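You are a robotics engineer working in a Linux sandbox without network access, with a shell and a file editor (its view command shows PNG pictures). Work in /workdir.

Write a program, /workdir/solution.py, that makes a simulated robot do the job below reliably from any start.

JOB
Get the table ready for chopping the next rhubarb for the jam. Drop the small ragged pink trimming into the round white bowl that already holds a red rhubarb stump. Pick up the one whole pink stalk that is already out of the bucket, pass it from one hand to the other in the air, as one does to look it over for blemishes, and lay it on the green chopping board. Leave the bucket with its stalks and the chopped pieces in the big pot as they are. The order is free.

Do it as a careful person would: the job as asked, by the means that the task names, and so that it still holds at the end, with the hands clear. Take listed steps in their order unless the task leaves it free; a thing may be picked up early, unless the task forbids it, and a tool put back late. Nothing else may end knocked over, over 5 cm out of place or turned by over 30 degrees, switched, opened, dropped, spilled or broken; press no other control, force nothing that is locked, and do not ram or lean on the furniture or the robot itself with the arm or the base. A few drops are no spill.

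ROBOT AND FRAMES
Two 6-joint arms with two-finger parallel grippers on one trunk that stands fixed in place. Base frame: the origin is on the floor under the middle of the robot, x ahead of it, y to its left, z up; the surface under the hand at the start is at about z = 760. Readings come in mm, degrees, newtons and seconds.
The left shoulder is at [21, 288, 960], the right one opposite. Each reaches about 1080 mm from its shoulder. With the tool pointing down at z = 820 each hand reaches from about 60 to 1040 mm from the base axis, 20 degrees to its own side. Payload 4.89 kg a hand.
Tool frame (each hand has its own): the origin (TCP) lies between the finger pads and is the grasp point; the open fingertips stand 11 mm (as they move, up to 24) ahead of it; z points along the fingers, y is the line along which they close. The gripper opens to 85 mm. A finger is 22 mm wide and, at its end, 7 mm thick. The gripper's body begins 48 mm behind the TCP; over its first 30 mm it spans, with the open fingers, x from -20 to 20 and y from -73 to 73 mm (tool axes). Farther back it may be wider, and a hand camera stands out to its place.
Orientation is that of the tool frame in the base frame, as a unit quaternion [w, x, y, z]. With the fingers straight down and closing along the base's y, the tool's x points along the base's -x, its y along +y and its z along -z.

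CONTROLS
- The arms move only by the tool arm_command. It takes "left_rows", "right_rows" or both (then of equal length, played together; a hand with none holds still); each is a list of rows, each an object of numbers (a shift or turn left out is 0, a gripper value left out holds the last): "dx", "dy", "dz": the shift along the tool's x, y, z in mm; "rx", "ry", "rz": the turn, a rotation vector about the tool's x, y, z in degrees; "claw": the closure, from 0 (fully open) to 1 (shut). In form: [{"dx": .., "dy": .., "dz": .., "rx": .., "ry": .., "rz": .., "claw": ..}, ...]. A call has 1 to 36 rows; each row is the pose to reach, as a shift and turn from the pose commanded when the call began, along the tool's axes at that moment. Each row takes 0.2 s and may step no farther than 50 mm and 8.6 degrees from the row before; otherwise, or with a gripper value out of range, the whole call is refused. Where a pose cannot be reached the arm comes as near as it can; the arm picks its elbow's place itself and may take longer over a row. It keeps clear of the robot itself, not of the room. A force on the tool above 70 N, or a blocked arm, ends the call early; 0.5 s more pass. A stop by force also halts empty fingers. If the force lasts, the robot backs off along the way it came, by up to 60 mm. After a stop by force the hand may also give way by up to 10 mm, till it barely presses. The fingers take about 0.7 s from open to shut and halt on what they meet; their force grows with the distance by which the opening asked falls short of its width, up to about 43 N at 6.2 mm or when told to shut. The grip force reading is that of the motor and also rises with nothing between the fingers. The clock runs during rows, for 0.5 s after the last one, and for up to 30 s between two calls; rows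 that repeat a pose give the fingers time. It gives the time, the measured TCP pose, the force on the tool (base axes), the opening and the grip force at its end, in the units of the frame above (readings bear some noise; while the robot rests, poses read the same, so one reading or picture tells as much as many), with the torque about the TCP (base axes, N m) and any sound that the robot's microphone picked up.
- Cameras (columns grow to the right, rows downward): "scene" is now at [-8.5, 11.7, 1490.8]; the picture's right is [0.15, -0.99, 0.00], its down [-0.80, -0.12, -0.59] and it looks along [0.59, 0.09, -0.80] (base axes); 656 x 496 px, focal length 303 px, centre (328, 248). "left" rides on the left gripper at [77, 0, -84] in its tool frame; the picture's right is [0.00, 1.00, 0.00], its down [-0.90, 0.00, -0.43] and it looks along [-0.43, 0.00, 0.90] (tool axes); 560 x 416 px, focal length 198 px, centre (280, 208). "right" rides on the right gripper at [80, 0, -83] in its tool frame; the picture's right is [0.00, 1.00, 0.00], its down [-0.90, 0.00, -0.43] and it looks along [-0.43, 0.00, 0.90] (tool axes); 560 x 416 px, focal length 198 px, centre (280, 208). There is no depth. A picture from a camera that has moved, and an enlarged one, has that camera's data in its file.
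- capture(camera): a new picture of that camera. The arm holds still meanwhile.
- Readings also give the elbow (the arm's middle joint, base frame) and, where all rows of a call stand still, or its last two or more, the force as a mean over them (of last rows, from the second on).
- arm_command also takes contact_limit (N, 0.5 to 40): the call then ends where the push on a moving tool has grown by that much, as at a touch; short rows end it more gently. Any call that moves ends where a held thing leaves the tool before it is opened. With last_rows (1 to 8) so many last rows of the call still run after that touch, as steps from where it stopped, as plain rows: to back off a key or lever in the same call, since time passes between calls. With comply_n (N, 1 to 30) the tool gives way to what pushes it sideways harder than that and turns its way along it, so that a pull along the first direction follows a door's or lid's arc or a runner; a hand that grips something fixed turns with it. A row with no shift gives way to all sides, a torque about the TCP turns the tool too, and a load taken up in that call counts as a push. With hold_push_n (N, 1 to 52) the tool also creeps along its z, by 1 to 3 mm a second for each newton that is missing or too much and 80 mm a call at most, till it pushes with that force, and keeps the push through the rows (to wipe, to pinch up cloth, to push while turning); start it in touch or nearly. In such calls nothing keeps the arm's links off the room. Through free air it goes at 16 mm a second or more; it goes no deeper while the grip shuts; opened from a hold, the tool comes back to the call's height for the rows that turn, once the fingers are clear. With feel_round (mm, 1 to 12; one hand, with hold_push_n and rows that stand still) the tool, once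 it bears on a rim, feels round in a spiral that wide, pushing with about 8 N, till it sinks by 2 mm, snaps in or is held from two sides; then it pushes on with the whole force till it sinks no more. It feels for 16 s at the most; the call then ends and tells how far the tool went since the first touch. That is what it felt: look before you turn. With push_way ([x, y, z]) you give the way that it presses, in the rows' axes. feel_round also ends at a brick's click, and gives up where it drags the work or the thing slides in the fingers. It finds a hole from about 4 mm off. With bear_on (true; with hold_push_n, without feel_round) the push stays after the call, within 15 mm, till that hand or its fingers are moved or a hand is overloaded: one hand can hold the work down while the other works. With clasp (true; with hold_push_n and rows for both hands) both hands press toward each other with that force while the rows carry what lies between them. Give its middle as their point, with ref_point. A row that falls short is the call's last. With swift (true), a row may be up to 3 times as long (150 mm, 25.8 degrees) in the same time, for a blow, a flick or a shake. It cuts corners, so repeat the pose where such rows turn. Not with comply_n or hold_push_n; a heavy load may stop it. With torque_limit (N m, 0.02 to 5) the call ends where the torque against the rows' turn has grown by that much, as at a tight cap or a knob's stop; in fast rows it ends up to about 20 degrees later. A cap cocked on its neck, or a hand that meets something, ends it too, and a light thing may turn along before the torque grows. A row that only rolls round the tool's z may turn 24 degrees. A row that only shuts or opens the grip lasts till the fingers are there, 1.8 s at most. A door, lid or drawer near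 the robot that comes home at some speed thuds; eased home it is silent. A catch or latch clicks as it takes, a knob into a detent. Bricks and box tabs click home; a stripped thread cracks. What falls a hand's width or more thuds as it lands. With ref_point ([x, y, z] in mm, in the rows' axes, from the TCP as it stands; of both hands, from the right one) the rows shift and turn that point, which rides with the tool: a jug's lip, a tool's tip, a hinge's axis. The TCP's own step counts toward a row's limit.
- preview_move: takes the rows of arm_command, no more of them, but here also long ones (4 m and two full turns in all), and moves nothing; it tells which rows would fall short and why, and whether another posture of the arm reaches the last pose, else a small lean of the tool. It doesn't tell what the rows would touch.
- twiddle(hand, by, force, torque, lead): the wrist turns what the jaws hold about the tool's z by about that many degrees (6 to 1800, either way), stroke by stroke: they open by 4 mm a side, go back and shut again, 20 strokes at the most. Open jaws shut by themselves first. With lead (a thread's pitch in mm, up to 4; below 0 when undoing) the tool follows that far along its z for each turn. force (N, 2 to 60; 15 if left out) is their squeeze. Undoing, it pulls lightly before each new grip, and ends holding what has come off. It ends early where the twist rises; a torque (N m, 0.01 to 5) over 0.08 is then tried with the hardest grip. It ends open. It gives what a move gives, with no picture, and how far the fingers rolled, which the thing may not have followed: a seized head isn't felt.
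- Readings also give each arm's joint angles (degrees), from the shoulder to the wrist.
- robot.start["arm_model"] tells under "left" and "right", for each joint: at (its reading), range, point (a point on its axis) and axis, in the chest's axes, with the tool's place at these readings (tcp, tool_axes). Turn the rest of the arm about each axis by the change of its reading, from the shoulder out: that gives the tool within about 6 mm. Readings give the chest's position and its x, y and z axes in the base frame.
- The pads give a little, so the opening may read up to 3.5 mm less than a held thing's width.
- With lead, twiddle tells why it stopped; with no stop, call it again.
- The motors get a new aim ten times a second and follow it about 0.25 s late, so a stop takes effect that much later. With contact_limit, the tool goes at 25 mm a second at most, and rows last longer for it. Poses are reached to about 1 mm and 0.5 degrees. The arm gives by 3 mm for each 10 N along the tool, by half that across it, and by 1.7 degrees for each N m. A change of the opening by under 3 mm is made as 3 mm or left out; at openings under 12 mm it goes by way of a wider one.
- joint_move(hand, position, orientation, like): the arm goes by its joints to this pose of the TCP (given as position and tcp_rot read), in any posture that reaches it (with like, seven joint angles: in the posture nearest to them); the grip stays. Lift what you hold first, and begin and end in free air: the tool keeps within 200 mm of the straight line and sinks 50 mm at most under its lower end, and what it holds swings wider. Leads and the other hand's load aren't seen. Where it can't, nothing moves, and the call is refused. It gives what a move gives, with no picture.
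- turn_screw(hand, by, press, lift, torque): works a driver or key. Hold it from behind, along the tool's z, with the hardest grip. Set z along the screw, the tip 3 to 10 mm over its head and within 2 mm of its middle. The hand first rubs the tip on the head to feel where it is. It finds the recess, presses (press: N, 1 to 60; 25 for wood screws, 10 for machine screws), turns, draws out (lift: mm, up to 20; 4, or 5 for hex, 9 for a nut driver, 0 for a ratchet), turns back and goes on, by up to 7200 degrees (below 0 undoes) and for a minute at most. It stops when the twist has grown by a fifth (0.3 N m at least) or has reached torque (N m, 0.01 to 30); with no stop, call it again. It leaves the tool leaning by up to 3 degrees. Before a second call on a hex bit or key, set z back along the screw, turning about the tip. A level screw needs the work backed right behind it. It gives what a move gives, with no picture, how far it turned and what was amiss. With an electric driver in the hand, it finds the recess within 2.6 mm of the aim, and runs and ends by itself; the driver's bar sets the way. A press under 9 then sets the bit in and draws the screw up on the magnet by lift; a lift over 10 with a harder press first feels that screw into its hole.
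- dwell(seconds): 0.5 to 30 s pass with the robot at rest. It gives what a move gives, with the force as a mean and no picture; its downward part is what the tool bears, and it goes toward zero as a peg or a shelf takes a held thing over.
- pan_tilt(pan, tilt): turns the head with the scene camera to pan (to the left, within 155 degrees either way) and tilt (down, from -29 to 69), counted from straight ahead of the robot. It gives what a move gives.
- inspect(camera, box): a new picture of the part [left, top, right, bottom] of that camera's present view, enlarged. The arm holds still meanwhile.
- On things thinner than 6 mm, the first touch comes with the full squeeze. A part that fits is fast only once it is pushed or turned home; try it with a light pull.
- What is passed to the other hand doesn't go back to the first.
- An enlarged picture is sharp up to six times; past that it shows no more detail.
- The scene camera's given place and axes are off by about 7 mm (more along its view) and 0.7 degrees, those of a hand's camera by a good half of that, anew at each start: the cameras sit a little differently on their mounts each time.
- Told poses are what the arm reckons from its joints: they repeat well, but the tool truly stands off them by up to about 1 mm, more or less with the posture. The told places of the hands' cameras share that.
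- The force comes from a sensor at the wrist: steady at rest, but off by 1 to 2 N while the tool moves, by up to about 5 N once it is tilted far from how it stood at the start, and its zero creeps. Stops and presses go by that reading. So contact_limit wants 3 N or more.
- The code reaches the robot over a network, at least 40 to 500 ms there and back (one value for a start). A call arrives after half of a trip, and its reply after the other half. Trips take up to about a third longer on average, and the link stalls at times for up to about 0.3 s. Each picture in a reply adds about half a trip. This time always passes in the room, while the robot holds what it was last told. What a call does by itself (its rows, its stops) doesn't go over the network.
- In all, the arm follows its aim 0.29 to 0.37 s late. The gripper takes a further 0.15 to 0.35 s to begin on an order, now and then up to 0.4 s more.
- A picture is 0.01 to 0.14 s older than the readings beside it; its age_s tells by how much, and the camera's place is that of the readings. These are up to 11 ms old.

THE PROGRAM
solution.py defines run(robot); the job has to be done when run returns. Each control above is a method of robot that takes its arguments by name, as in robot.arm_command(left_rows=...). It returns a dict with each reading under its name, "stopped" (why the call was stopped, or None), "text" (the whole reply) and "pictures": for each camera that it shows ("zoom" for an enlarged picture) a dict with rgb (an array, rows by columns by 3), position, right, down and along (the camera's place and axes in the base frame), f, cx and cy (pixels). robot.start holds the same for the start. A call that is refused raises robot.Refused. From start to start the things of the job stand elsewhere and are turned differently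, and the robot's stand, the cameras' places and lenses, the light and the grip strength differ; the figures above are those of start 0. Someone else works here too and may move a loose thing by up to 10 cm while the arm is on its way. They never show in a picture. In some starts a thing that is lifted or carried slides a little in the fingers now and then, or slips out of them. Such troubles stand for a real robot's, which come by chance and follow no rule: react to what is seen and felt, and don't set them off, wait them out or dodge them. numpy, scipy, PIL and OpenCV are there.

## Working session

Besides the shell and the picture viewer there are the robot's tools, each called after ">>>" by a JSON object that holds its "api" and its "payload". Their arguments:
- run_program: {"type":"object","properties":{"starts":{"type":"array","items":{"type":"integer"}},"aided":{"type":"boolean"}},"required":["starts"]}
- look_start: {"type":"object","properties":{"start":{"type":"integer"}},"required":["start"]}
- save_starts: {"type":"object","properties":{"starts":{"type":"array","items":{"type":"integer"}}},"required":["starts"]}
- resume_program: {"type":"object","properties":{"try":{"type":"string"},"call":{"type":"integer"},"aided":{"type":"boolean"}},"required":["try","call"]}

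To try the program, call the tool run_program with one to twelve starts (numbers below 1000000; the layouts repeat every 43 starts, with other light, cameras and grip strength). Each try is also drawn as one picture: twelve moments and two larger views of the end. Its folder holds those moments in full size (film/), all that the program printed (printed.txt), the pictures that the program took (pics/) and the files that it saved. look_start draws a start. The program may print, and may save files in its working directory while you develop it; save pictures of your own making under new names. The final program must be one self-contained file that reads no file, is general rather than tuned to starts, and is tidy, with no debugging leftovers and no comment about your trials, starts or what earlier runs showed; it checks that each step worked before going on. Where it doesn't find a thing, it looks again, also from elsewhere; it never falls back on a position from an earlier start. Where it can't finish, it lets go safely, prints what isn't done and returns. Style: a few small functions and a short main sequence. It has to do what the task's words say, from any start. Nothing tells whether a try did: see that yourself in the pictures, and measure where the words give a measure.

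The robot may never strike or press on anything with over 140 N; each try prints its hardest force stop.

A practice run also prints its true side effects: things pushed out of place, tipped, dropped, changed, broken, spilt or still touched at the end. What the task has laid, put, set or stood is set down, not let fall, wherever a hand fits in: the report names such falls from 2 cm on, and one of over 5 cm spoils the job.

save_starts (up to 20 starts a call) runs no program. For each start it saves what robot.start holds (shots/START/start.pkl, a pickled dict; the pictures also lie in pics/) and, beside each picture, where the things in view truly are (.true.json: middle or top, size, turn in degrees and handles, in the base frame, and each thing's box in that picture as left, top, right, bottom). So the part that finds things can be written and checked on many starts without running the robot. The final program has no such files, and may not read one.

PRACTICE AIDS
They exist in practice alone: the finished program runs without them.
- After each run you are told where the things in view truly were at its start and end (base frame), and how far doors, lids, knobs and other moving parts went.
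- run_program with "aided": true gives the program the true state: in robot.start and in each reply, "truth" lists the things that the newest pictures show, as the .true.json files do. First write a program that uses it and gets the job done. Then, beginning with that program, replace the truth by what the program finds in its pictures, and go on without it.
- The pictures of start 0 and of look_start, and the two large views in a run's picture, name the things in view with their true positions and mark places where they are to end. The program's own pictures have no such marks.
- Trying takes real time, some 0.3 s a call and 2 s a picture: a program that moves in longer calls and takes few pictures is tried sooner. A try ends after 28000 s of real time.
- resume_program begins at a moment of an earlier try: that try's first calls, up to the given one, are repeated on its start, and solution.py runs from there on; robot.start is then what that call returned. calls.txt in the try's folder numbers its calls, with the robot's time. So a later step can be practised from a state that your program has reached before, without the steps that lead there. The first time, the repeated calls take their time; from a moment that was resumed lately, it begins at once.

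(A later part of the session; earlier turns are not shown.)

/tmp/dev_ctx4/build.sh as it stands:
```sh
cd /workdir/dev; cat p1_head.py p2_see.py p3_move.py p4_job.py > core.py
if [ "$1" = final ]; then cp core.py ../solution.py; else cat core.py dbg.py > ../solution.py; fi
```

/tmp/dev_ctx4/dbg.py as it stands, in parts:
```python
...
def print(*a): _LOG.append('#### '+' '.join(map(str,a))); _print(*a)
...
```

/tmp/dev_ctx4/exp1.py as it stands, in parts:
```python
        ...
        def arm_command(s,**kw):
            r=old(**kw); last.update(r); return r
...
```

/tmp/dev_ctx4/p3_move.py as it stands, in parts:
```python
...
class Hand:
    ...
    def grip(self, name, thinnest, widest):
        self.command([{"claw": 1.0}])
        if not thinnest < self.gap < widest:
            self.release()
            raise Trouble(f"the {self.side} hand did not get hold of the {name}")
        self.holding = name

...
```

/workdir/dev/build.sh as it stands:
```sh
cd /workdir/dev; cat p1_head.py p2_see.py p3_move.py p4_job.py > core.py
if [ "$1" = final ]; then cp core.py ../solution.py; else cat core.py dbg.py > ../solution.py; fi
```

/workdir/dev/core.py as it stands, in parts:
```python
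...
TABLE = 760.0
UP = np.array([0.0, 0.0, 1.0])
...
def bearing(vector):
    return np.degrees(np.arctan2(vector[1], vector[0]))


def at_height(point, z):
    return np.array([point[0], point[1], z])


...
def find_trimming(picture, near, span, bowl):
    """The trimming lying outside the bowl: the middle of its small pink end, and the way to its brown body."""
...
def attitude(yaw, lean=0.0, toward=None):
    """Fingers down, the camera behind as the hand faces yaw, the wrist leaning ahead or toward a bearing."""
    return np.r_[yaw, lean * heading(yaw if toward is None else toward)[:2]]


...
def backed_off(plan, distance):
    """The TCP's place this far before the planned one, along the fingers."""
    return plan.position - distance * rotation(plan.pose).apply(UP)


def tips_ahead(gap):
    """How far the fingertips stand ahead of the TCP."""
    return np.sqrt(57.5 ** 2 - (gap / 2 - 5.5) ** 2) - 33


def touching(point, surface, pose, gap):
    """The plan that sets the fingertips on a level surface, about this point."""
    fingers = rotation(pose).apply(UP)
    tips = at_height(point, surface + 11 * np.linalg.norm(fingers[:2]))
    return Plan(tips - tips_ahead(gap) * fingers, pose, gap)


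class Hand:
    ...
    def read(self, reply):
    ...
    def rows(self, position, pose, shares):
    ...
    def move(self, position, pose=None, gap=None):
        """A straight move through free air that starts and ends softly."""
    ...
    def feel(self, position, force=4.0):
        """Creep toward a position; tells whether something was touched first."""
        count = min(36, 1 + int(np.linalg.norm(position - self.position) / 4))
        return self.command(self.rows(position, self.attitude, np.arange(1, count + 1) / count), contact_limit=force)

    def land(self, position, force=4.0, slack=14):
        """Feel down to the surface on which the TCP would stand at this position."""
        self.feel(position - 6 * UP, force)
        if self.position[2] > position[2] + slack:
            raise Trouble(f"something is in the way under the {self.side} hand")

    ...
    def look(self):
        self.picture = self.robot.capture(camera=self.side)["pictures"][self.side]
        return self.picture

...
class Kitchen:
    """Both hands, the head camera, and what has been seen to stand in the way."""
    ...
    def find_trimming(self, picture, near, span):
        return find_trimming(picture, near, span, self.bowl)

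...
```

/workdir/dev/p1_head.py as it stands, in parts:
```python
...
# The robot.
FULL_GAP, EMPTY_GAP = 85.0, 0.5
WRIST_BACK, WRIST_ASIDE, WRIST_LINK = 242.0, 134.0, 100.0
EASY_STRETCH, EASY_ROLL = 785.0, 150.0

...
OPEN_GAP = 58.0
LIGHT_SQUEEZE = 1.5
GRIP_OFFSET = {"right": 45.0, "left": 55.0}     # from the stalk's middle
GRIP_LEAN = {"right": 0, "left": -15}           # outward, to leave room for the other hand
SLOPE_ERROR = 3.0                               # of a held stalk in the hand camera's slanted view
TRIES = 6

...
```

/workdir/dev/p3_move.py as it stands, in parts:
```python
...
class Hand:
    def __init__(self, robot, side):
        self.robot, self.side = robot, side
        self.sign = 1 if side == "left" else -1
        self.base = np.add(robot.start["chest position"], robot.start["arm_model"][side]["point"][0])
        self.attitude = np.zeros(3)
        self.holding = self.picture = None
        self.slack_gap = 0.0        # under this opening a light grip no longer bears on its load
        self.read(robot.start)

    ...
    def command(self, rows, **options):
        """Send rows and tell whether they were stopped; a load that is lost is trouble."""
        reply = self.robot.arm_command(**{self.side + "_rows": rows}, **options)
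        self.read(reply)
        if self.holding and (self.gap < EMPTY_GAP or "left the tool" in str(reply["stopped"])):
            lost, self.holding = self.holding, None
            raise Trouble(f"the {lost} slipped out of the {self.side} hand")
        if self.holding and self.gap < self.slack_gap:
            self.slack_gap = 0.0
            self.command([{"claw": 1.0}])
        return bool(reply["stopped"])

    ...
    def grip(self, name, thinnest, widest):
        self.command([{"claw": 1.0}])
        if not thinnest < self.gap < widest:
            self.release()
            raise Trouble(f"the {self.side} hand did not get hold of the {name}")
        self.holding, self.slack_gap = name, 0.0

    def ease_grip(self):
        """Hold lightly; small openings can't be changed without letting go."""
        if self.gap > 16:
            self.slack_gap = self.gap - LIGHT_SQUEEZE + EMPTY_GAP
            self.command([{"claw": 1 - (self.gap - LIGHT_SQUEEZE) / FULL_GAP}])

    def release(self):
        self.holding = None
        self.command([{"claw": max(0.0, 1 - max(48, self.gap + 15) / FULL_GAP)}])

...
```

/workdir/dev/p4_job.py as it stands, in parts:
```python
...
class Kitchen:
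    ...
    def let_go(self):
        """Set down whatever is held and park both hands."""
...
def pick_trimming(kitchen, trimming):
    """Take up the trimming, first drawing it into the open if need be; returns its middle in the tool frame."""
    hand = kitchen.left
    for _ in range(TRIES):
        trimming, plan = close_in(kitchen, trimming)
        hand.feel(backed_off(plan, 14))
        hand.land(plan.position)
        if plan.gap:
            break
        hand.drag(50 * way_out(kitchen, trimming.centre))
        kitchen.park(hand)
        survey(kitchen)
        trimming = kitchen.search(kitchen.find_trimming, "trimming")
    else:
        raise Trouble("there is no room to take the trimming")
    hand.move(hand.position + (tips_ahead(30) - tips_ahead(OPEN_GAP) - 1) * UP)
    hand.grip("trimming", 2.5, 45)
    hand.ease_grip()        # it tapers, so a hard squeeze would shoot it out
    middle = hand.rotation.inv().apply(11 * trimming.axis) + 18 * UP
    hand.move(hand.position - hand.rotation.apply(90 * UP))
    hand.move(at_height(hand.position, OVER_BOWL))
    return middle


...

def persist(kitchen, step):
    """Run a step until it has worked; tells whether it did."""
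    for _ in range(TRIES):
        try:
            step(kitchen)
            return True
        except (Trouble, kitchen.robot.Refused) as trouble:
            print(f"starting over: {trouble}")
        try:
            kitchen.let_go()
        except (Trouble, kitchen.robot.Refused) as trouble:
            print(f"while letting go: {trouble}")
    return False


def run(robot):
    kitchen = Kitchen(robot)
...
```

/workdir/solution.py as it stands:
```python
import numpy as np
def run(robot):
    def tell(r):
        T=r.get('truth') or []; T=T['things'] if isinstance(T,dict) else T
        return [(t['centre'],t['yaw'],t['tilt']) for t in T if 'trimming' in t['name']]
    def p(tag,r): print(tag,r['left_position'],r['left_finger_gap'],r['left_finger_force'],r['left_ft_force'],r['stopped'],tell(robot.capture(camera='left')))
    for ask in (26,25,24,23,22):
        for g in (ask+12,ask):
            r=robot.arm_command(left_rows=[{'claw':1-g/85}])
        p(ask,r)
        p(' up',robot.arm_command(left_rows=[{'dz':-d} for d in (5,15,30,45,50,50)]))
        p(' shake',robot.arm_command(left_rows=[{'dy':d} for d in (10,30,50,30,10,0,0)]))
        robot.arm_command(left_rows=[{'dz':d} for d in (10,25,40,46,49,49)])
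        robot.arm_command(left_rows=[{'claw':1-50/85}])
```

>>> {"api": "resume_program", "payload": {"try": "030_start14", "call": 40, "aided": true}}

```text
start 14: the program ran to its end; ended at 123 s after 45 calls; force stops 1, the hardest at 70 N; side effects: none; picture: runs/032_start14/film.png
truly, at the start (base frame, mm): rhubarb trimming middle [550.0, -134.0, 765.0], turned -174.0 degrees; scrap bowl middle [710.0, -180.0, 794.0], turned 90.0 degrees; rhubarb stalk middle [335.0, 254.0, 769.0], turned 26.0 degrees; chopping board middle [374.0, -179.0, 764.0], turned 91.0 degrees; rhubarb stalk middle [481.0, -473.0, 1023.0], turned 97.0 degrees; rhubarb stalk middle [496.0, -452.0, 959.0], turned 40.0 degrees; rhubarb stalk middle [527.0, -498.0, 959.0], turned -9.0 degrees; rhubarb stalk middle [540.0, -520.0, 988.0], turned 88.0 degrees; rhubarb stalk middle [402.0, -437.0, 962.0], turned 91.0 degrees; rhubarb stalk middle [539.0, -479.0, 907.0], turned 7.0 degrees; rhubarb stalk middle [461.0, -439.0, 902.0], turned 95.0 degrees; rhubarb stalk middle [565.0, -534.0, 933.0], turned -31.0 degrees; rhubarb stalk middle [518.0, -507.0, 897.0], turned 1.0 degrees; rhubarb stalk middle [497.0, -515.0, 913.0], turned -7.0 degrees; rhubarb stalk middle [438.0, -526.0, 996.0], turned 163.0 degrees; rhubarb stalk middle [471.0, -523.0, 934.0], turned 119.0 degrees
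truly, at the end (base frame, mm): rhubarb trimming middle [533.0, -160.0, 763.0], turned 26.0 degrees; scrap bowl middle [710.0, -180.0, 794.0], turned 90.0 degrees; rhubarb stalk middle [335.0, 254.0, 769.0], turned 26.0 degrees; chopping board middle [374.0, -179.0, 764.0], turned 91.0 degrees; rhubarb stump middle [719.0, -178.0, 783.0], turned 90.0 degrees; wrist strap middle [519.0, -403.0, 762.0]; wooden spoon middle [680.0, -418.0, 768.0], turned 90.0 degrees; camera remote middle [630.0, -423.0, 766.0], turned 82.0 degrees; rhubarb stalk middle [461.0, -439.0, 902.0], turned 95.0 degrees; stock pot middle [663.0, 124.0, 840.0], turned 94.0 degrees; rhubarb stalk middle [539.0, -479.0, 907.0], turned 7.0 degrees; rhubarb stalk middle [496.0, -452.0, 959.0], turned 40.0 degrees; rhubarb stalk middle [427.0, -486.0, 901.0], turned 58.0 degrees; rhubarb stalk middle [402.0, -437.0, 962.0], turned 91.0 degrees; bucket handle middle [542.0, -529.0, 885.0], turned to -0.0 degrees (shut 0.0, open 251.0); rhubarb stalk middle [497.0, -515.0, 913.0], turned -7.0 degrees
truly, parts that move: bucket handle turns from 0 (shut) to 251 (open) degrees: -0 at the start, -0 to -0 on the way, -0 at the end
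26 [545.3, -174.0, 785.4] 26.5 3.7 [-1.0, -0.3, 3.9] None [([534.0, -165.0, 764.0], 23.0, 174)]
 up [544.3, -170.9, 816.7] 24.5 0.0 [-0.5, 0.3, -0.5] stopped in row 4 (left hand): the held thing left the tool; the commanded pose is now the measured one [([535.0, -163.0, 763.0], 23.0, 175)]
 shake [544.2, -170.5, 816.9] 24.5 0.0 [0.1, -0.1, -0.7] None [([535.0, -163.0, 763.0], 23.0, 175)]
25 [546.8, -174.8, 785.3] 25.9 1.8 [-0.2, 0.5, 1.0] None [([535.0, -163.0, 764.0], 24.0, 174)]
 up [544.4, -170.9, 817.6] 25.2 0.1 [0.1, -0.1, -0.3] None [([533.0, -161.0, 763.0], 24.0, 175)]
 shake [544.3, -170.7, 817.7] 25.2 0.0 [0.9, -0.2, -1.1] None [([533.0, -161.0, 763.0], 24.0, 175)]
24 [545.9, -174.7, 784.7] 26.5 4.4 [-0.3, 0.1, -0.3] None [([533.0, -161.0, 763.0], 25.0, 175)]
 up [544.0, -170.6, 818.6] 26.5 4.1 [-0.6, 0.3, -0.7] None [([531.0, -157.0, 798.0], 25.0, 174)]
 shake [544.1, -170.5, 818.9] 26.5 4.8 [0.4, -0.6, -0.3] None [([532.0, -157.0, 798.0], 25.0, 174)]
23 [545.4, -174.3, 784.8] 26.5 7.0 [0.1, 0.6, 0.1] None [([533.0, -161.0, 763.0], 25.0, 174)]
 up [544.7, -170.8, 817.9] 22.9 0.1 [-0.3, -0.4, -0.7] stopped in row 4 (left hand): the held thing left the tool; the commanded pose is now the measured one [([533.0, -160.0, 763.0], 25.0, 175)]
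 shake [544.4, -170.6, 817.4] 22.9 0.1 [1.0, 0.3, 0.1] None [([533.0, -160.0, 763.0], 25.0, 175)]
22 [546.3, -175.2, 784.7] 25.6 9.9 [0.1, 0.5, 0.4] None [([533.0, -161.0, 764.0], 26.0, 175)]
 up [545.1, -170.7, 818.5] 25.6 9.6 [0.0, -0.1, -0.4] None [([532.0, -156.0, 797.0], 25.0, 174)]
 shake [544.6, -170.8, 818.9] 25.6 9.5 [0.8, 0.5, -1.2] None [([532.0, -156.0, 798.0], 25.0, 174)]
```

```bash
cd /workdir; cat > dev/probe_grip.py <<'E'

OPTS=%s
def run(robot):
    k=Kitchen(robot); h=k.left; k.bowl=np.array([710,-180,828.])
    def truth():
        r=robot.capture(camera='left'); T=r.get('truth') or []; T=T['things'] if isinstance(T,dict) else T
        return [(t['centre'],t['yaw'],t['tilt']) for t in T if 'trimming' in t['name']]
    def cmd(rows,**o):
        r=robot.arm_command(left_rows=rows,**o); h.read(r); return r
    near=h.position.copy(); h.move(h.position+60*UP,gap=58)
    for along,depth,mode in OPTS:
        t=find_trimming(h.look(),near,(300,300),k.bowl)
        if t is None: print('not seen',truth()); h.move(h.position+20*UP); continue
        near=t.centre
        yaw=h.attitude[0]+(bearing(t.axis)-h.attitude[0]+90)%%180-90
        plan=touching(t.centre+along*t.axis,TABLE,attitude(yaw,4,bearing(t.axis)),58)
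        h.move(backed_off(plan,20),plan.pose,58); h.land(plan.position)
        h.move(h.position+(tips_ahead(30)-tips_ahead(58)-depth)*UP); z=h.position[2]
        if mode=='full': r=cmd([{'claw':1}])
        else:
            for g in range(38,10,-3):
                r=cmd([{'claw':1-g/85}])
                if r['left_finger_force']>mode: break
        a=(r['left_finger_gap'],r['left_finger_force'],r['left_ft_force'][2],round(h.position[2]-z,1))
        p=h.position.copy()
        r=cmd(h.rows(p+40*UP,h.attitude,[.1,.3,.6,.9,1,1]))
        r=cmd([{'dy':d} for d in (10,30,50,30,10,0,0)])
        tr=truth(); held=bool(tr) and tr[0][0][2]>780
        print(along,depth,mode,a,'HELD' if held else 'lost',r['left_finger_gap'],tr)
        if held: h.feel(p,force=4)
        cmd([{'claw':1-58/85}]); h.move(at_height(p,840))
E
cat > dev/pg.sh <<'E'
cd /workdir; bash dev/build.sh final; python3 -c "
import sys
open('solution.py','a').write(open('dev/probe_grip.py').read() % sys.argv[1])" "$1"
E
bash dev/pg.sh "[(a,d,m) for _ in range(2) for a in (0,6,-5) for d in (1,3) for m in (3,'full')]"
```

```text
(no output)
```

>>> {"api": "resume_program", "payload": {"try": "030_start14", "call": 40, "aided": true}}

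```text
start 14: the program ran to its end; ended at 517 s after 298 calls; force stops 0; side effects: none; picture: runs/033_start14/film.png
truly, at the start (base frame, mm): rhubarb trimming middle [550.0, -134.0, 765.0], turned -174.0 degrees; scrap bowl middle [710.0, -180.0, 794.0], turned 90.0 degrees; rhubarb stalk middle [335.0, 254.0, 769.0], turned 26.0 degrees; chopping board middle [374.0, -179.0, 764.0], turned 91.0 degrees; rhubarb stalk middle [481.0, -473.0, 1023.0], turned 97.0 degrees; rhubarb stalk middle [496.0, -452.0, 959.0], turned 40.0 degrees; rhubarb stalk middle [527.0, -498.0, 959.0], turned -9.0 degrees; rhubarb stalk middle [540.0, -520.0, 988.0], turned 88.0 degrees; rhubarb stalk middle [402.0, -437.0, 962.0], turned 91.0 degrees; rhubarb stalk middle [539.0, -479.0, 907.0], turned 7.0 degrees; rhubarb stalk middle [461.0, -439.0, 902.0], turned 95.0 degrees; rhubarb stalk middle [565.0, -534.0, 933.0], turned -31.0 degrees; rhubarb stalk middle [518.0, -507.0, 897.0], turned 1.0 degrees; rhubarb stalk middle [497.0, -515.0, 913.0], turned -7.0 degrees; rhubarb stalk middle [438.0, -526.0, 996.0], turned 163.0 degrees; rhubarb stalk middle [471.0, -523.0, 934.0], turned 119.0 degrees
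truly, at the end (base frame, mm): rhubarb trimming middle [509.0, -126.0, 765.0], turned -107.0 degrees; scrap bowl middle [710.0, -180.0, 794.0], turned 90.0 degrees; rhubarb stalk middle [335.0, 254.0, 769.0], turned 26.0 degrees; chopping board middle [374.0, -179.0, 764.0], turned 91.0 degrees; rhubarb stump middle [719.0, -178.0, 783.0], turned 90.0 degrees; wrist strap middle [519.0, -403.0, 762.0]; stock pot middle [663.0, 124.0, 840.0], turned 94.0 degrees; shutter button middle [628.0, -423.0, 772.0], slid to -0.0 (shut 0.0, open 2.0); wooden spoon middle [680.0, -418.0, 768.0], turned 90.0 degrees; camera remote middle [630.0, -423.0, 766.0], turned 82.0 degrees; rhubarb stalk middle [461.0, -439.0, 902.0], turned 95.0 degrees; rhubarb stalk middle [496.0, -452.0, 959.0], turned 40.0 degrees; rhubarb stalk middle [539.0, -479.0, 907.0], turned 7.0 degrees; rhubarb stalk middle [402.0, -437.0, 962.0], turned 91.0 degrees; rhubarb stalk middle [427.0, -486.0, 901.0], turned 58.0 degrees; rhubarb stalk middle [527.0, -498.0, 959.0], turned -9.0 degrees
truly, parts that move: bucket handle turns from 0 (shut) to 251 (open) degrees: -0 at the start, -0 to -0 on the way, -0 at the end; shutter button slides from 0 (shut) to 2 (open) mm: -0 at the start, -0 to -0 on the way, -0 at the end
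0 1 3 (24.8, 21.3, 7.3, np.float64(4.2)) lost 26.5 [([540.0, -161.0, 763.0], 23.0, 175)]
0 1 full (22.9, 27.2, 9.5, np.float64(5.6)) HELD 20.9 [([537.0, -160.0, 801.0], 28.0, 162)]
0 3 3 (27.2, 4.0, 0.9, np.float64(3.9)) lost 26.5 [([529.0, -158.0, 763.0], 27.0, 175)]
0 3 full (25.6, 27.1, 7.7, np.float64(4.2)) lost 0.0 [([535.0, -158.0, 763.0], 51.0, 175)]
6 1 3 (32.0, 8.1, 3.2, np.float64(1.7)) lost 28.1 [([533.0, -160.0, 763.0], 52.0, 175)]
6 1 full (26.8, 25.9, 8.8, np.float64(4.4)) HELD 23.9 [([532.0, -162.0, 800.0], 53.0, 166)]
6 3 3 (30.8, 3.6, 2.7, np.float64(3.2)) HELD 30.8 [([527.0, -163.0, 804.0], 52.0, 174)]
6 3 full (28.4, 26.7, 9.5, np.float64(5.5)) HELD 24.5 [([527.0, -165.0, 798.0], 53.0, 166)]
-5 1 3 (25.9, 7.4, -0.5, np.float64(1.6)) HELD 25.9 [([520.0, -166.0, 803.0], 55.0, 174)]
-5 1 full (22.0, 26.8, 9.2, np.float64(5.3)) HELD 19.3 [([517.0, -166.0, 802.0], 59.0, 161)]
-5 3 3 (26.8, 4.0, 7.4, np.float64(3.4)) lost 29.2 [([514.0, -170.0, 763.0], 59.0, 175)]
-5 3 full (24.5, 26.7, 8.4, np.float64(4.7)) lost 0.0 [([509.0, -165.0, 763.0], 69.0, 175)]
0 1 3 (28.4, 8.2, 2.5, np.float64(1.2)) lost 28.8 [([506.0, -168.0, 763.0], 72.0, 175)]
0 1 full (22.9, 26.6, 9.3, np.float64(5.5)) lost 0.0 [([509.0, -118.0, 765.0], -92.0, 3)]
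0 3 3 (30.1, 10.3, 5.7, np.float64(3.4)) HELD 30.1 [([508.0, -118.0, 802.0], -93.0, 2)]
0 3 full (29.5, 27.2, 5.4, np.float64(3.5)) HELD 29.2 [([507.0, -119.0, 802.0], -93.0, 3)]
6 1 3 (34.4, 4.2, 1.7, np.float64(0.9)) HELD 34.4 [([508.0, -120.0, 804.0], -93.0, 3)]
6 1 full (33.1, 26.6, 1.5, np.float64(1.1)) HELD 33.1 [([507.0, -119.0, 804.0], -93.0, 2)]
6 3 3 (34.0, 4.1, 6.1, np.float64(2.4)) HELD 34.0 [([508.0, -121.0, 803.0], -94.0, 4)]
6 3 full (33.7, 26.7, 5.2, np.float64(3.2)) HELD 33.1 [([507.0, -121.0, 802.0], -94.0, 2)]
-5 1 3 (28.4, 5.6, 1.8, np.float64(1.3)) HELD 28.4 [([508.0, -122.0, 804.0], -98.0, 3)]
-5 1 full (26.8, 27.0, 1.8, np.float64(1.5)) HELD 26.8 [([509.0, -124.0, 803.0], -101.0, 3)]
-5 3 3 (28.1, 4.4, 5.7, np.float64(3.3)) HELD 27.5 [([510.0, -125.0, 802.0], -103.0, 3)]
-5 3 full (26.8, 26.4, 6.6, np.float64(3.7)) HELD 26.8 [([508.0, -126.0, 802.0], -107.0, 2)]
```

```bash
cd /workdir; python3 - <<'E'
def sub(f,a,b):
    s=open(f).read(); assert s.count(a)==1,(f,a,s.count(a)); open(f,'w').write(s.replace(a,b))
m='dev/p3_move.py'; j='dev/p4_job.py'; h='dev/p1_head.py'
sub(m,"""        self.slack_gap = 0.0        # under this opening a light grip no longer bears on its load
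""","")
sub(m,"""            lost, self.holding = self.holding, None
""","""            lost = self.holding
            self.release()
""")
sub(m,"""        if self.holding and self.gap < self.slack_gap:
            self.slack_gap = 0.0
            self.command([{"claw": 1.0}])
""","""        if self.holding and reply[self.side + "_finger_force"] < SLACK_FORCE:
            self.command([{"claw": 1.0}])
""")
sub(m,"""tell whether they were stopped; a load that is lost is trouble.""","""tell whether they were stopped; a slack grip is tightened, and a lost load is trouble.""")
sub(m,"self.holding, self.slack_gap = name, 0.0","self.holding = name")
sub(m,"""            self.slack_gap = self.gap - LIGHT_SQUEEZE + EMPTY_GAP
""","")
sub(h,"FULL_GAP, EMPTY_GAP = 85.0, 0.5\n","FULL_GAP, EMPTY_GAP = 85.0, 0.5\nSLACK_FORCE = 1.0               # newtons\n")
sub(h,"LIGHT_SQUEEZE = 1.5\n","LIGHT_SQUEEZE = 1.5                             # by which a light grip falls short of a thing's width\n")
sub(h,"TRIES = 6","TRIES = 8")
sub(j,"""    hand.grip("trimming", 2.5, 45)
    hand.ease_grip()        # it tapers, so a hard squeeze would shoot it out
""","""    height = hand.position[2]
    hand.grip("trimming", 2.5, 45)
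    # It tapers, so a hard squeeze can shoot it out; but upside down it lifts the fingers and needs one.
    if hand.position[2] < height + 3:
        hand.ease_grip()
""")
s=open(j).read()
a=s.index("def persist"); b=s.index("def run")
s=s[:a]+'''def persist(kitchen, step):
    """Run a step until it has worked, letting go after each failure; tells whether it did."""
    for attempt in range(TRIES):
        try:
            if attempt:
                kitchen.let_go()
            step(kitchen)
            return True
        except (Trouble, kitchen.robot.Refused) as trouble:
            print(f"went wrong: {trouble}")
    with suppress(Trouble, kitchen.robot.Refused):
        kitchen.let_go()
    return False


'''+s[b:]
open(j,'w').write(s)
E
bash dev/build.sh
```

```text
(no output)
```

>>> {"api": "resume_program", "payload": {"try": "030_start14", "call": 28, "aided": true}}

```text
start 14: the program ran to its end; ended at 210 s after 90 calls; force stops 0; side effects: none; picture: runs/034_start14/film.png
truly, at the start (base frame, mm): rhubarb trimming middle [550.0, -134.0, 765.0], turned -174.0 degrees; scrap bowl middle [710.0, -180.0, 794.0], turned 90.0 degrees; rhubarb stalk middle [335.0, 254.0, 769.0], turned 26.0 degrees; chopping board middle [374.0, -179.0, 764.0], turned 91.0 degrees; rhubarb stalk middle [481.0, -473.0, 1023.0], turned 97.0 degrees; rhubarb stalk middle [496.0, -452.0, 959.0], turned 40.0 degrees; rhubarb stalk middle [527.0, -498.0, 959.0], turned -9.0 degrees; rhubarb stalk middle [540.0, -520.0, 988.0], turned 88.0 degrees; rhubarb stalk middle [402.0, -437.0, 962.0], turned 91.0 degrees; rhubarb stalk middle [539.0, -479.0, 907.0], turned 7.0 degrees; rhubarb stalk middle [461.0, -439.0, 902.0], turned 95.0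 degrees; rhubarb stalk middle [565.0, -534.0, 933.0], turned -31.0 degrees; rhubarb stalk middle [518.0, -507.0, 897.0], turned 1.0 degrees; rhubarb stalk middle [497.0, -515.0, 913.0], turned -7.0 degrees; rhubarb stalk middle [438.0, -526.0, 996.0], turned 163.0 degrees; rhubarb stalk middle [471.0, -523.0, 934.0], turned 119.0 degrees
truly, at the end (base frame, mm): rhubarb trimming middle [714.0, -175.0, 794.0], turned -144.0 degrees; scrap bowl middle [710.0, -180.0, 794.0], turned 90.0 degrees; rhubarb stalk middle [357.0, -184.0, 777.0], turned 59.0 degrees; chopping board middle [374.0, -179.0, 764.0], turned 91.0 degrees; sugar tub middle [560.0, 450.0, 833.0], turned 50.0 degrees; rhubarb stalk middle [402.0, -437.0, 962.0], turned 91.0 degrees; rhubarb stalk middle [481.0, -473.0, 1023.0], turned 97.0 degrees; rhubarb stalk middle [387.0, -520.0, 1001.0], turned 152.0 degrees
truly, parts that move: shutter button slides from 0 (shut) to 2 (open) mm: -0 at the start, -0 to -0 on the way, -0 at the end; bucket handle turns from 0 (shut) to 251 (open) degrees: -0 at the start, -0 to -0 on the way, -0 at the end
went wrong: the trimming slipped out of the left hand
done: the trimming into the bowl
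done: the stalk onto the board
```

```bash
cd /workdir; sed -n '/^12 /,/^52 /p' runs/034_start14/log.txt | grep -v -E "find_(bucket|pot|bowl)|capture scene$" | sed 's/ q\[[^]]*\]//' | cut -c1-150; echo; sed -n '/^12 /,/^50 /p' runs/030_start2/log.txt | grep -v -E "find_(bucket|pot|bowl)|capture scene$" | sed 's/ q\[[^]]*\]//' | cut -c1-130
```

```text
      find_trimming -> [534 -168 768] ax 102 pitch 0.0
      plan_trimming -> [534 -167 780] [-78 -1 5] 58.0
13 t72.2 left [440 -50 990] gap 58.0 F[0 -0 0] 
14 t74.6 left [532 -158 885] gap 58.0 F[-0 0 0] 
15 capture left
      find_trimming -> [545 -176 768] ax 105 pitch 0.0
      plan_trimming -> [545 -174 780] [-75 -1 5] 58.0
16 t76.6 left [544 -170 825] gap 58.0 F[0 0 -0] 
17 capture left
      find_trimming -> [545 -176 768] ax 105 pitch 0.0
18 t79.1 left [546 -174 795] gap 58.0 F[0 0 -0] feel 
19 t80.9 left [545 -174 780] gap 58.0 F[-0 -0 0] feel stopped in row 6 (left hand): the force on the tool changed by as much as was asked; the command
20 t82.3 left [545 -174 783] gap 58.0 F[0 0 -0] 
21 t83.8 left [544 -175 788] gap 22.9 F[-3 1 9] 
22 t85.9 left [543 -166 873] gap 20.0 F[-0 0 -0] 
23 t87.7 left [543 -166 920] gap 19.6 F[0 0 -1] 
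      plan_drop -> [704 -193 832] [-75 -4 3] 48.0
24 t88.2 left [544 -167 920] gap 0.0 F[0 0 -1] stopped in row 1 (left hand): the held thing left the tool; the commanded pose is now the measured one
25 t89.8 left [544 -167 920] gap 48.4 F[0 0 -1] 
#### went wrong: the trimming slipped out of the left hand
26 t91.5 left [512 -129 990] gap 48.4 F[0 -0 -0] 
27 t97.0 left [401 480 1201] gap 85.1 F[-0 0 -0] 
28 capture scene <trimming [585 -128 765] y-145 t3>
      find_trimming -> [581 -141 768] ax 126 pitch 0.0
      plan_trimming -> [580 -140 780] [-54 -3 4] 58.0
32 t103.0 left [478 -30 990] gap 58.3 F[-0 0 0] 
33 t105.3 left [575 -132 885] gap 58.3 F[0 0 -0] 
34 capture left
      find_trimming -> [581 -145 768] ax 126 pitch 0.0
      plan_trimming -> [580 -143 780] [-54 -3 4] 58.0
35 t107.2 left [577 -140 826] gap 58.3 F[0 1 -0] 
36 capture left
      find_trimming -> [581 -143 768] ax 126 pitch 0.0
37 t109.6 left [580 -141 794] gap 58.3 F[0 -0 0] feel 
38 t111.4 left [580 -142 780] gap 58.3 F[1 0 1] feel stopped in row 5 (left hand): the force on the tool changed by as much as was asked; the commande
39 t112.7 left [579 -142 783] gap 58.3 F[0 0 -1] 
40 t114.2 left [579 -143 784] gap 29.5 F[-0 0 2] 
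41 t116.0 left [580 -142 784] gap 30.1 F[0 -1 2] 
42 t118.3 left [575 -135 873] gap 30.1 F[0 -0 -0] 
43 t120.0 left [575 -135 920] gap 30.1 F[0 1 -1] 
      plan_drop -> [708 -188 832] [-54 -4 3] 48.0
44 t123.1 left [708 -187 921] gap 30.1 F[0 1 -1] 
45 capture left <trimming [713 -172 902] y-147 t3>
46 t124.6 left [711 -191 905] gap 30.1 F[0 1 0] 
47 t129.1 left [712 -191 832] gap 30.1 F[0 -0 -1] feel 
48 t130.4 left [712 -191 832] gap 48.4 F[0 -0 -0] 
49 t132.2 left [711 -191 920] gap 48.4 F[-0 0 -0] 
50 capture left <trimming [714 -175 794] y-144 t21>
51 t134.0 left [674 -156 990] gap 48.4 F[0 0 -0] 
52 t140.2 left [399 480 1199] gap 85.1 F[1 -1 -0] 

      find_trimming -> [675 -131 768] ax -177 pitch 0.0
      plan_trimming -> [675 -131 779] [3 -0 -0] 58.0
13 t26.6 left [561 -31 988] gap 58.4 F[-0 0 -0] 
14 t29.5 left [676 -131 884] gap 58.4 F[-0 -0 0] 
15 capture left
16 t32.2 left [645 -104 955] gap 58.4 F[0 -0 -0] 
17 capture left
18 t34.8 left [608 -71 990] gap 58.4 F[0 0 -0] 
19 t40.4 left [397 480 1200] gap 85.1 F[-0 0 -0] 
      find_trimming -> [674 -132 768] ax -177 pitch 0.0
      plan_trimming -> [690 -134 786] [-45 -6 -6] 0.0
21 t46.8 left [574 -37 990] gap 58.4 F[-1 0 0] 
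22 t49.7 left [680 -145 889] gap 58.4 F[-0 0 -0] 
23 t51.6 left [686 -138 831] gap 0.0 F[-0 0 0] 
24 t54.3 left [689 -136 799] gap 0.0 F[-1 -0 -0] feel 
25 t56.3 left [690 -134 787] gap 0.0 F[-0 -0 1] feel stopped in row 5 (left hand): the force on the tool changed by as much as was
26 t60.6 left [642 -135 787] gap 0.0 F[3 0 6] 
27 t62.9 left [631 -144 875] gap 0.0 F[-1 0 -1] 
28 t65.3 left [595 -109 990] gap 0.0 F[-1 -0 -0] 
29 t71.3 left [400 480 1201] gap 85.1 F[-0 -0 0] 
30 capture scene <trimming [621 -111 765] y-99 t3>
      find_trimming -> [629 -130 768] ax 171 pitch 0.0
      plan_trimming -> [629 -130 779] [-9 -0 0] 58.0
34 t79.3 left [522 -26 991] gap 58.4 F[0 0 0] 
35 t82.2 left [629 -130 885] gap 58.4 F[-0 0 -0] 
36 capture left
      find_trimming -> [632 -126 768] ax 171 pitch 0.0
      plan_trimming -> [632 -126 779] [-9 -0 0] 58.0
37 t85.0 left [632 -126 824] gap 58.4 F[-0 0 0] 
38 capture left
      find_trimming -> [632 -126 768] ax 174 pitch 0.0
39 t88.2 left [632 -126 793] gap 58.4 F[-0 -0 0] feel 
40 t90.2 left [632 -127 780] gap 58.4 F[-0 -0 1] feel stopped in row 5 (left hand): the force on the tool changed by as much as wa
41 t91.9 left [632 -127 783] gap 58.4 F[-0 0 -0] 
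42 t93.8 left [632 -127 784] gap 27.1 F[0 1 2] 
43 t95.8 left [632 -127 784] gap 28.1 F[-0 -0 3] 
44 t98.4 left [632 -127 873] gap 28.1 F[-0 0 -0] 
45 t100.5 left [632 -126 920] gap 28.1 F[0 -0 -0] 
      plan_drop -> [816 -183 834] [-9 -19 16] 48.0
46 t104.3 left [816 -183 920] gap 28.1 F[0 1 -1] 
47 capture left <trimming [812 -176 896] y-105 t24>
48 t106.5 left [815 -182 905] gap 28.1 F[-0 1 -1] 
49 t111.2 left [815 -182 834] gap 28.1 F[0 1 -1] feel 
50 t112.9 left [815 -182 834] gap 48.3 F[0 1 -1] 
```

```bash
cd /workdir; bash dev/build.sh final; awk 'length>120{print FILENAME": "FNR}' solution.py; python3 -m pyflakes solution.py 2>&1 | head; wc -l solution.py; sed -n '15,42p' solution.py; sed -n '/^class Hand/,/def body/p' solution.py; sed -n '/^def plan_trimming/,/^def plan_drop/p' solution.py
```

```text
python3.13: No module named pyflakes
857 solution.py
TABLE = 760.0
UP = np.array([0.0, 0.0, 1.0])

# Sizes of the things.
STALK_LENGTH = 340.0
BOARD_LENGTH, BOARD_WIDTH, BOARD_HEIGHT = 298.0, 205.0, 8.0
BOWL_RADIUS, BOWL_HEIGHT = 75.0, 68.0
POT_RADIUS, POT_HEIGHT, POT_HANDLE = 116.0, 160.0, 55.0
BUCKET_RADIUS, BUCKET_HEIGHT = 125.0, 220.0
STALKS_REACH = 420.0            # the wrists keep this far from the bucket's middle if they can

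# The robot.
FULL_GAP, EMPTY_GAP = 85.0, 0.5
SLACK_FORCE = 1.0               # newtons
WRIST_BACK, WRIST_ASIDE, WRIST_LINK = 242.0, 134.0, 100.0
EASY_STRETCH, EASY_ROLL = 785.0, 150.0

# Heights of the TCP.
OVER_STALKS, OVER_POT, OVER_BOWL, OVER_BOARD = TABLE + 560, TABLE + 230, TABLE + 160, TABLE + 110
PASSING = TABLE + 140

OPEN_GAP = 58.0
LIGHT_SQUEEZE = 1.5                             # by which a light grip falls short of a thing's width
GRIP_OFFSET = {"right": 45.0, "left": 55.0}     # from the stalk's middle
GRIP_LEAN = {"right": 0, "left": -15}           # outward, to leave room for the other hand
SLOPE_ERROR = 3.0                               # of a held stalk in the hand camera's slanted view
TRIES = 8

class Hand:
    def __init__(self, robot, side):
        self.robot, self.side = robot, side
        self.sign = 1 if side == "left" else -1
        self.base = np.add(robot.start["chest position"], robot.start["arm_model"][side]["point"][0])
        self.attitude = np.zeros(3)
        self.holding = self.picture = None
        self.read(robot.start)

    def read(self, reply):
        self.position = np.array(reply[self.side + "_position"], float)
        self.rotation = Rotation.from_quat(np.roll(reply[self.side + "_tcp_rot"], -1))
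        self.gap = reply[self.side + "_finger_gap"]
        wrist = -self.rotation.apply(UP)
        lean = np.degrees(np.arccos(min(wrist[2], 1.0))) * level(wrist)[:2]
        yaw = (rotation(np.r_[0, lean]).inv() * self.rotation).as_rotvec(degrees=True)[2]
        self.attitude = np.r_[self.attitude[0] - (self.attitude[0] + yaw + 180) % 360 + 180, lean]

    def command(self, rows, **options):
        """Send rows and tell whether they were stopped; a slack grip is tightened, and a lost load is trouble."""
        reply = self.robot.arm_command(**{self.side + "_rows": rows}, **options)
        self.read(reply)
        if self.holding and (self.gap < EMPTY_GAP or "left the tool" in str(reply["stopped"])):
            lost = self.holding
            self.release()
            raise Trouble(f"the {lost} slipped out of the {self.side} hand")
        if self.holding and reply[self.side + "_finger_force"] < SLACK_FORCE:
            self.command([{"claw": 1.0}])
        return bool(reply["stopped"])

    def rows(self, position, pose, shares):
        inverse, rows = self.rotation.inv(), []
        for share in shares:
            shift = inverse.apply(share * (position - self.position))
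            turn = inverse * rotation(self.attitude + share * (pose - self.attitude))
            values = np.r_[shift, turn.as_rotvec(degrees=True)].tolist()
            rows.append(dict(zip(("dx", "dy", "dz", "rx", "ry", "rz"), values)))
        return rows

    def move(self, position, pose=None, gap=None):
        """A straight move through free air that starts and ends softly."""
        pose = self.attitude if pose is None else pose
        step = 18 if self.holding else 30
        count = 2 + int(max(np.linalg.norm(position - self.position) / step, swing(pose, self.attitude) / 5))
        if count > 35:
            self.move((self.position + position) / 2, (self.attitude + pose) / 2, gap)
            return self.move(position, pose)
        t = np.minimum(np.arange(1, count + 2) / count, 1)
        rows = self.rows(position, pose, t * t * (3 - 2 * t))
        if gap is not None:
            rows[0]["claw"] = 1 - gap / FULL_GAP
        if self.command(rows) or np.linalg.norm(position - self.position) > 25:
            raise Trouble(f"the {self.side} hand could not finish a move")

    def feel(self, position, force=4.0):
        """Creep toward a position; tells whether something was touched first."""
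        count = min(36, 1 + int(np.linalg.norm(position - self.position) / 4))
        return self.command(self.rows(position, self.attitude, np.arange(1, count + 1) / count), contact_limit=force)

    def land(self, position, force=4.0, slack=14):
        """Feel down to the surface on which the TCP would stand at this position."""
        self.feel(position - 6 * UP, force)
        if self.position[2] > position[2] + slack:
            raise Trouble(f"something is in the way under the {self.side} hand")

    def drag(self, shift):
        """Slide along the table, pressing lightly on what is under the fingertips."""
        rows = self.rows(self.position + shift, self.attitude, np.linspace(0, 1, 16))
        self.command(rows, hold_push_n=6, push_way=self.rotation.inv().apply(-UP).tolist())

    def grip(self, name, thinnest, widest):
        self.command([{"claw": 1.0}])
        if not thinnest < self.gap < widest:
            self.release()
            raise Trouble(f"the {self.side} hand did not get hold of the {name}")
        self.holding = name

    def ease_grip(self):
        """Hold lightly; small openings can't be changed without letting go."""
        if self.gap > 16:
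            self.command([{"claw": 1 - (self.gap - LIGHT_SQUEEZE) / FULL_GAP}])

    def release(self):
        self.holding = None
        self.command([{"claw": max(0.0, 1 - max(48, self.gap + 15) / FULL_GAP)}])

    def tip_height(self):
        return self.position[2] - touching(self.position, 0, self.attitude, self.gap).position[2]

    def look(self):
        self.picture = self.robot.capture(camera=self.side)["pictures"][self.side]
        return self.picture

    def seek(self, finder, near, span):
        """Look for a thing with the hand's camera, and once more from higher up if need be."""
        found = finder(self.look(), near, span)
        if found is None:
            self.move(self.position + 70 * UP + 40 * level(self.base - self.position))
            found = finder(self.look(), near, span)
        return found

    def body(self, position, pose, gap):
def plan_trimming(kitchen, trimming, may_grip=True):
    """A grip across the pink end or, where the open fingers have no room, shut fingertips behind it or on it."""
    hand, options = kitchen.left, []
    for half_turns, skew, lean in product(range(-2, 3), (0, -12, 12), range(-10, 30, 5)):
        pose = attitude(bearing(trimming.axis) + 180 * half_turns + skew, lean, bearing(trimming.axis) + skew)
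        cost = 0.02 * skew ** 2 + 0.01 * (lean - 3) ** 2 + 0.4 * max(0, -lean)
        options.append((cost, touching(trimming.centre, TABLE, pose, OPEN_GAP)))
    out = way_out(kitchen, trimming.centre)
    for behind, yaw, lean, toward in product((0, 30), range(-180, 136, 45), (8, 20, 32), range(0, 360, 45)):
        point = trimming.centre + 12 * trimming.axis - behind * out
        options.append((22 - behind / 3 + 0.005 * lean ** 2, touching(point, TABLE, attitude(yaw, lean, toward), 0)))
    return kitchen.best(hand, [(cost + 0.015 * swing(plan.pose, hand.attitude), plan)
                               for cost, plan in options if may_grip or not plan.gap])


def approach(hand, plan):
    """Stop the open hand a hand's width short of a plan, coming from high up and from the robot's side."""
    hand.move(at_height(plan.position + 150 * level(hand.base - plan.position), OVER_POT), plan.pose, OPEN_GAP)
    hand.move(backed_off(plan, 105))


def close_in_by_head(kitchen, trimming):
    """A trimming that only the head makes out stands on its edge; come down to push it over."""
    kitchen.park(kitchen.left)
    seen = kitchen.search(kitchen.find_trimming, "trimming")
    if apart(seen.centre, trimming.centre) > 15:
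        raise Trouble("the trimming has moved")
    plan = plan_trimming(kitchen, seen, may_grip=False)
    approach(kitchen.left, plan)
    kitchen.left.move(backed_off(plan, 45), gap=plan.gap)
    return seen, plan


def close_in(kitchen, trimming):
    """Come down to the trimming, looking again on the way; returns it and the plan as last corrected."""
    hand = kitchen.left
    plan = plan_trimming(kitchen, trimming)
    approach(hand, plan)
    for look in range(TRIES):
        seen = hand.seek(kitchen.find_trimming, trimming.centre, (340, 340))
        if seen is None:
            return close_in_by_head(kitchen, trimming)
        if look == 0:
            kitchen.correct_head(trimming.centre, seen.centre)
        bowl = find_bowl(hand.picture, kitchen.bowl, (420, 420))
        kitchen.bowl = kitchen.bowl if bowl is None else bowl
        trimming, last, plan = seen, plan, plan_trimming(kitchen, seen)
        if swing(plan.pose, last.pose) < 25 and apart(backed_off(plan, 105), backed_off(last, 105)) < 35:
            break
        hand.move(at_height(hand.position + 80 * level(hand.base - hand.position), OVER_POT))
        hand.move(hand.position, plan.pose)
        hand.move(backed_off(plan, 105))
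    hand.move(backed_off(plan, 45), plan.pose, plan.gap)
    seen = kitchen.find_trimming(hand.look(), trimming.centre, (300, 300)) or trimming      # the fingers may hide it
    if apart(seen.centre, trimming.centre) > 15:
        raise Trouble("the trimming has moved")
    return trimming, plan._replace(position=plan.position + seen.centre - trimming.centre)


def pick_trimming(kitchen, trimming):
    """Take up the trimming, first drawing it into the open if need be; returns its middle in the tool frame."""
    hand = kitchen.left
    for _ in range(TRIES):
        trimming, plan = close_in(kitchen, trimming)
        hand.feel(backed_off(plan, 14))
        hand.land(plan.position)
        if plan.gap:
            break
        hand.drag(50 * way_out(kitchen, trimming.centre))
        kitchen.park(hand)
        survey(kitchen)
        trimming = kitchen.search(kitchen.find_trimming, "trimming")
    else:
        raise Trouble("there is no room to take the trimming")
    hand.move(hand.position + (tips_ahead(30) - tips_ahead(OPEN_GAP) - 1) * UP)
    height = hand.position[2]
    hand.grip("trimming", 2.5, 45)
    # It tapers, so a hard squeeze can shoot it out; but upside down it lifts the fingers and needs one.
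    if hand.position[2] < height + 3:
        hand.ease_grip()
    middle = hand.rotation.inv().apply(11 * trimming.axis) + 18 * UP
    hand.move(hand.position - hand.rotation.apply(90 * UP))
    hand.move(at_height(hand.position, OVER_BOWL))
    return middle


def plan_drop(kitchen, middle):
```

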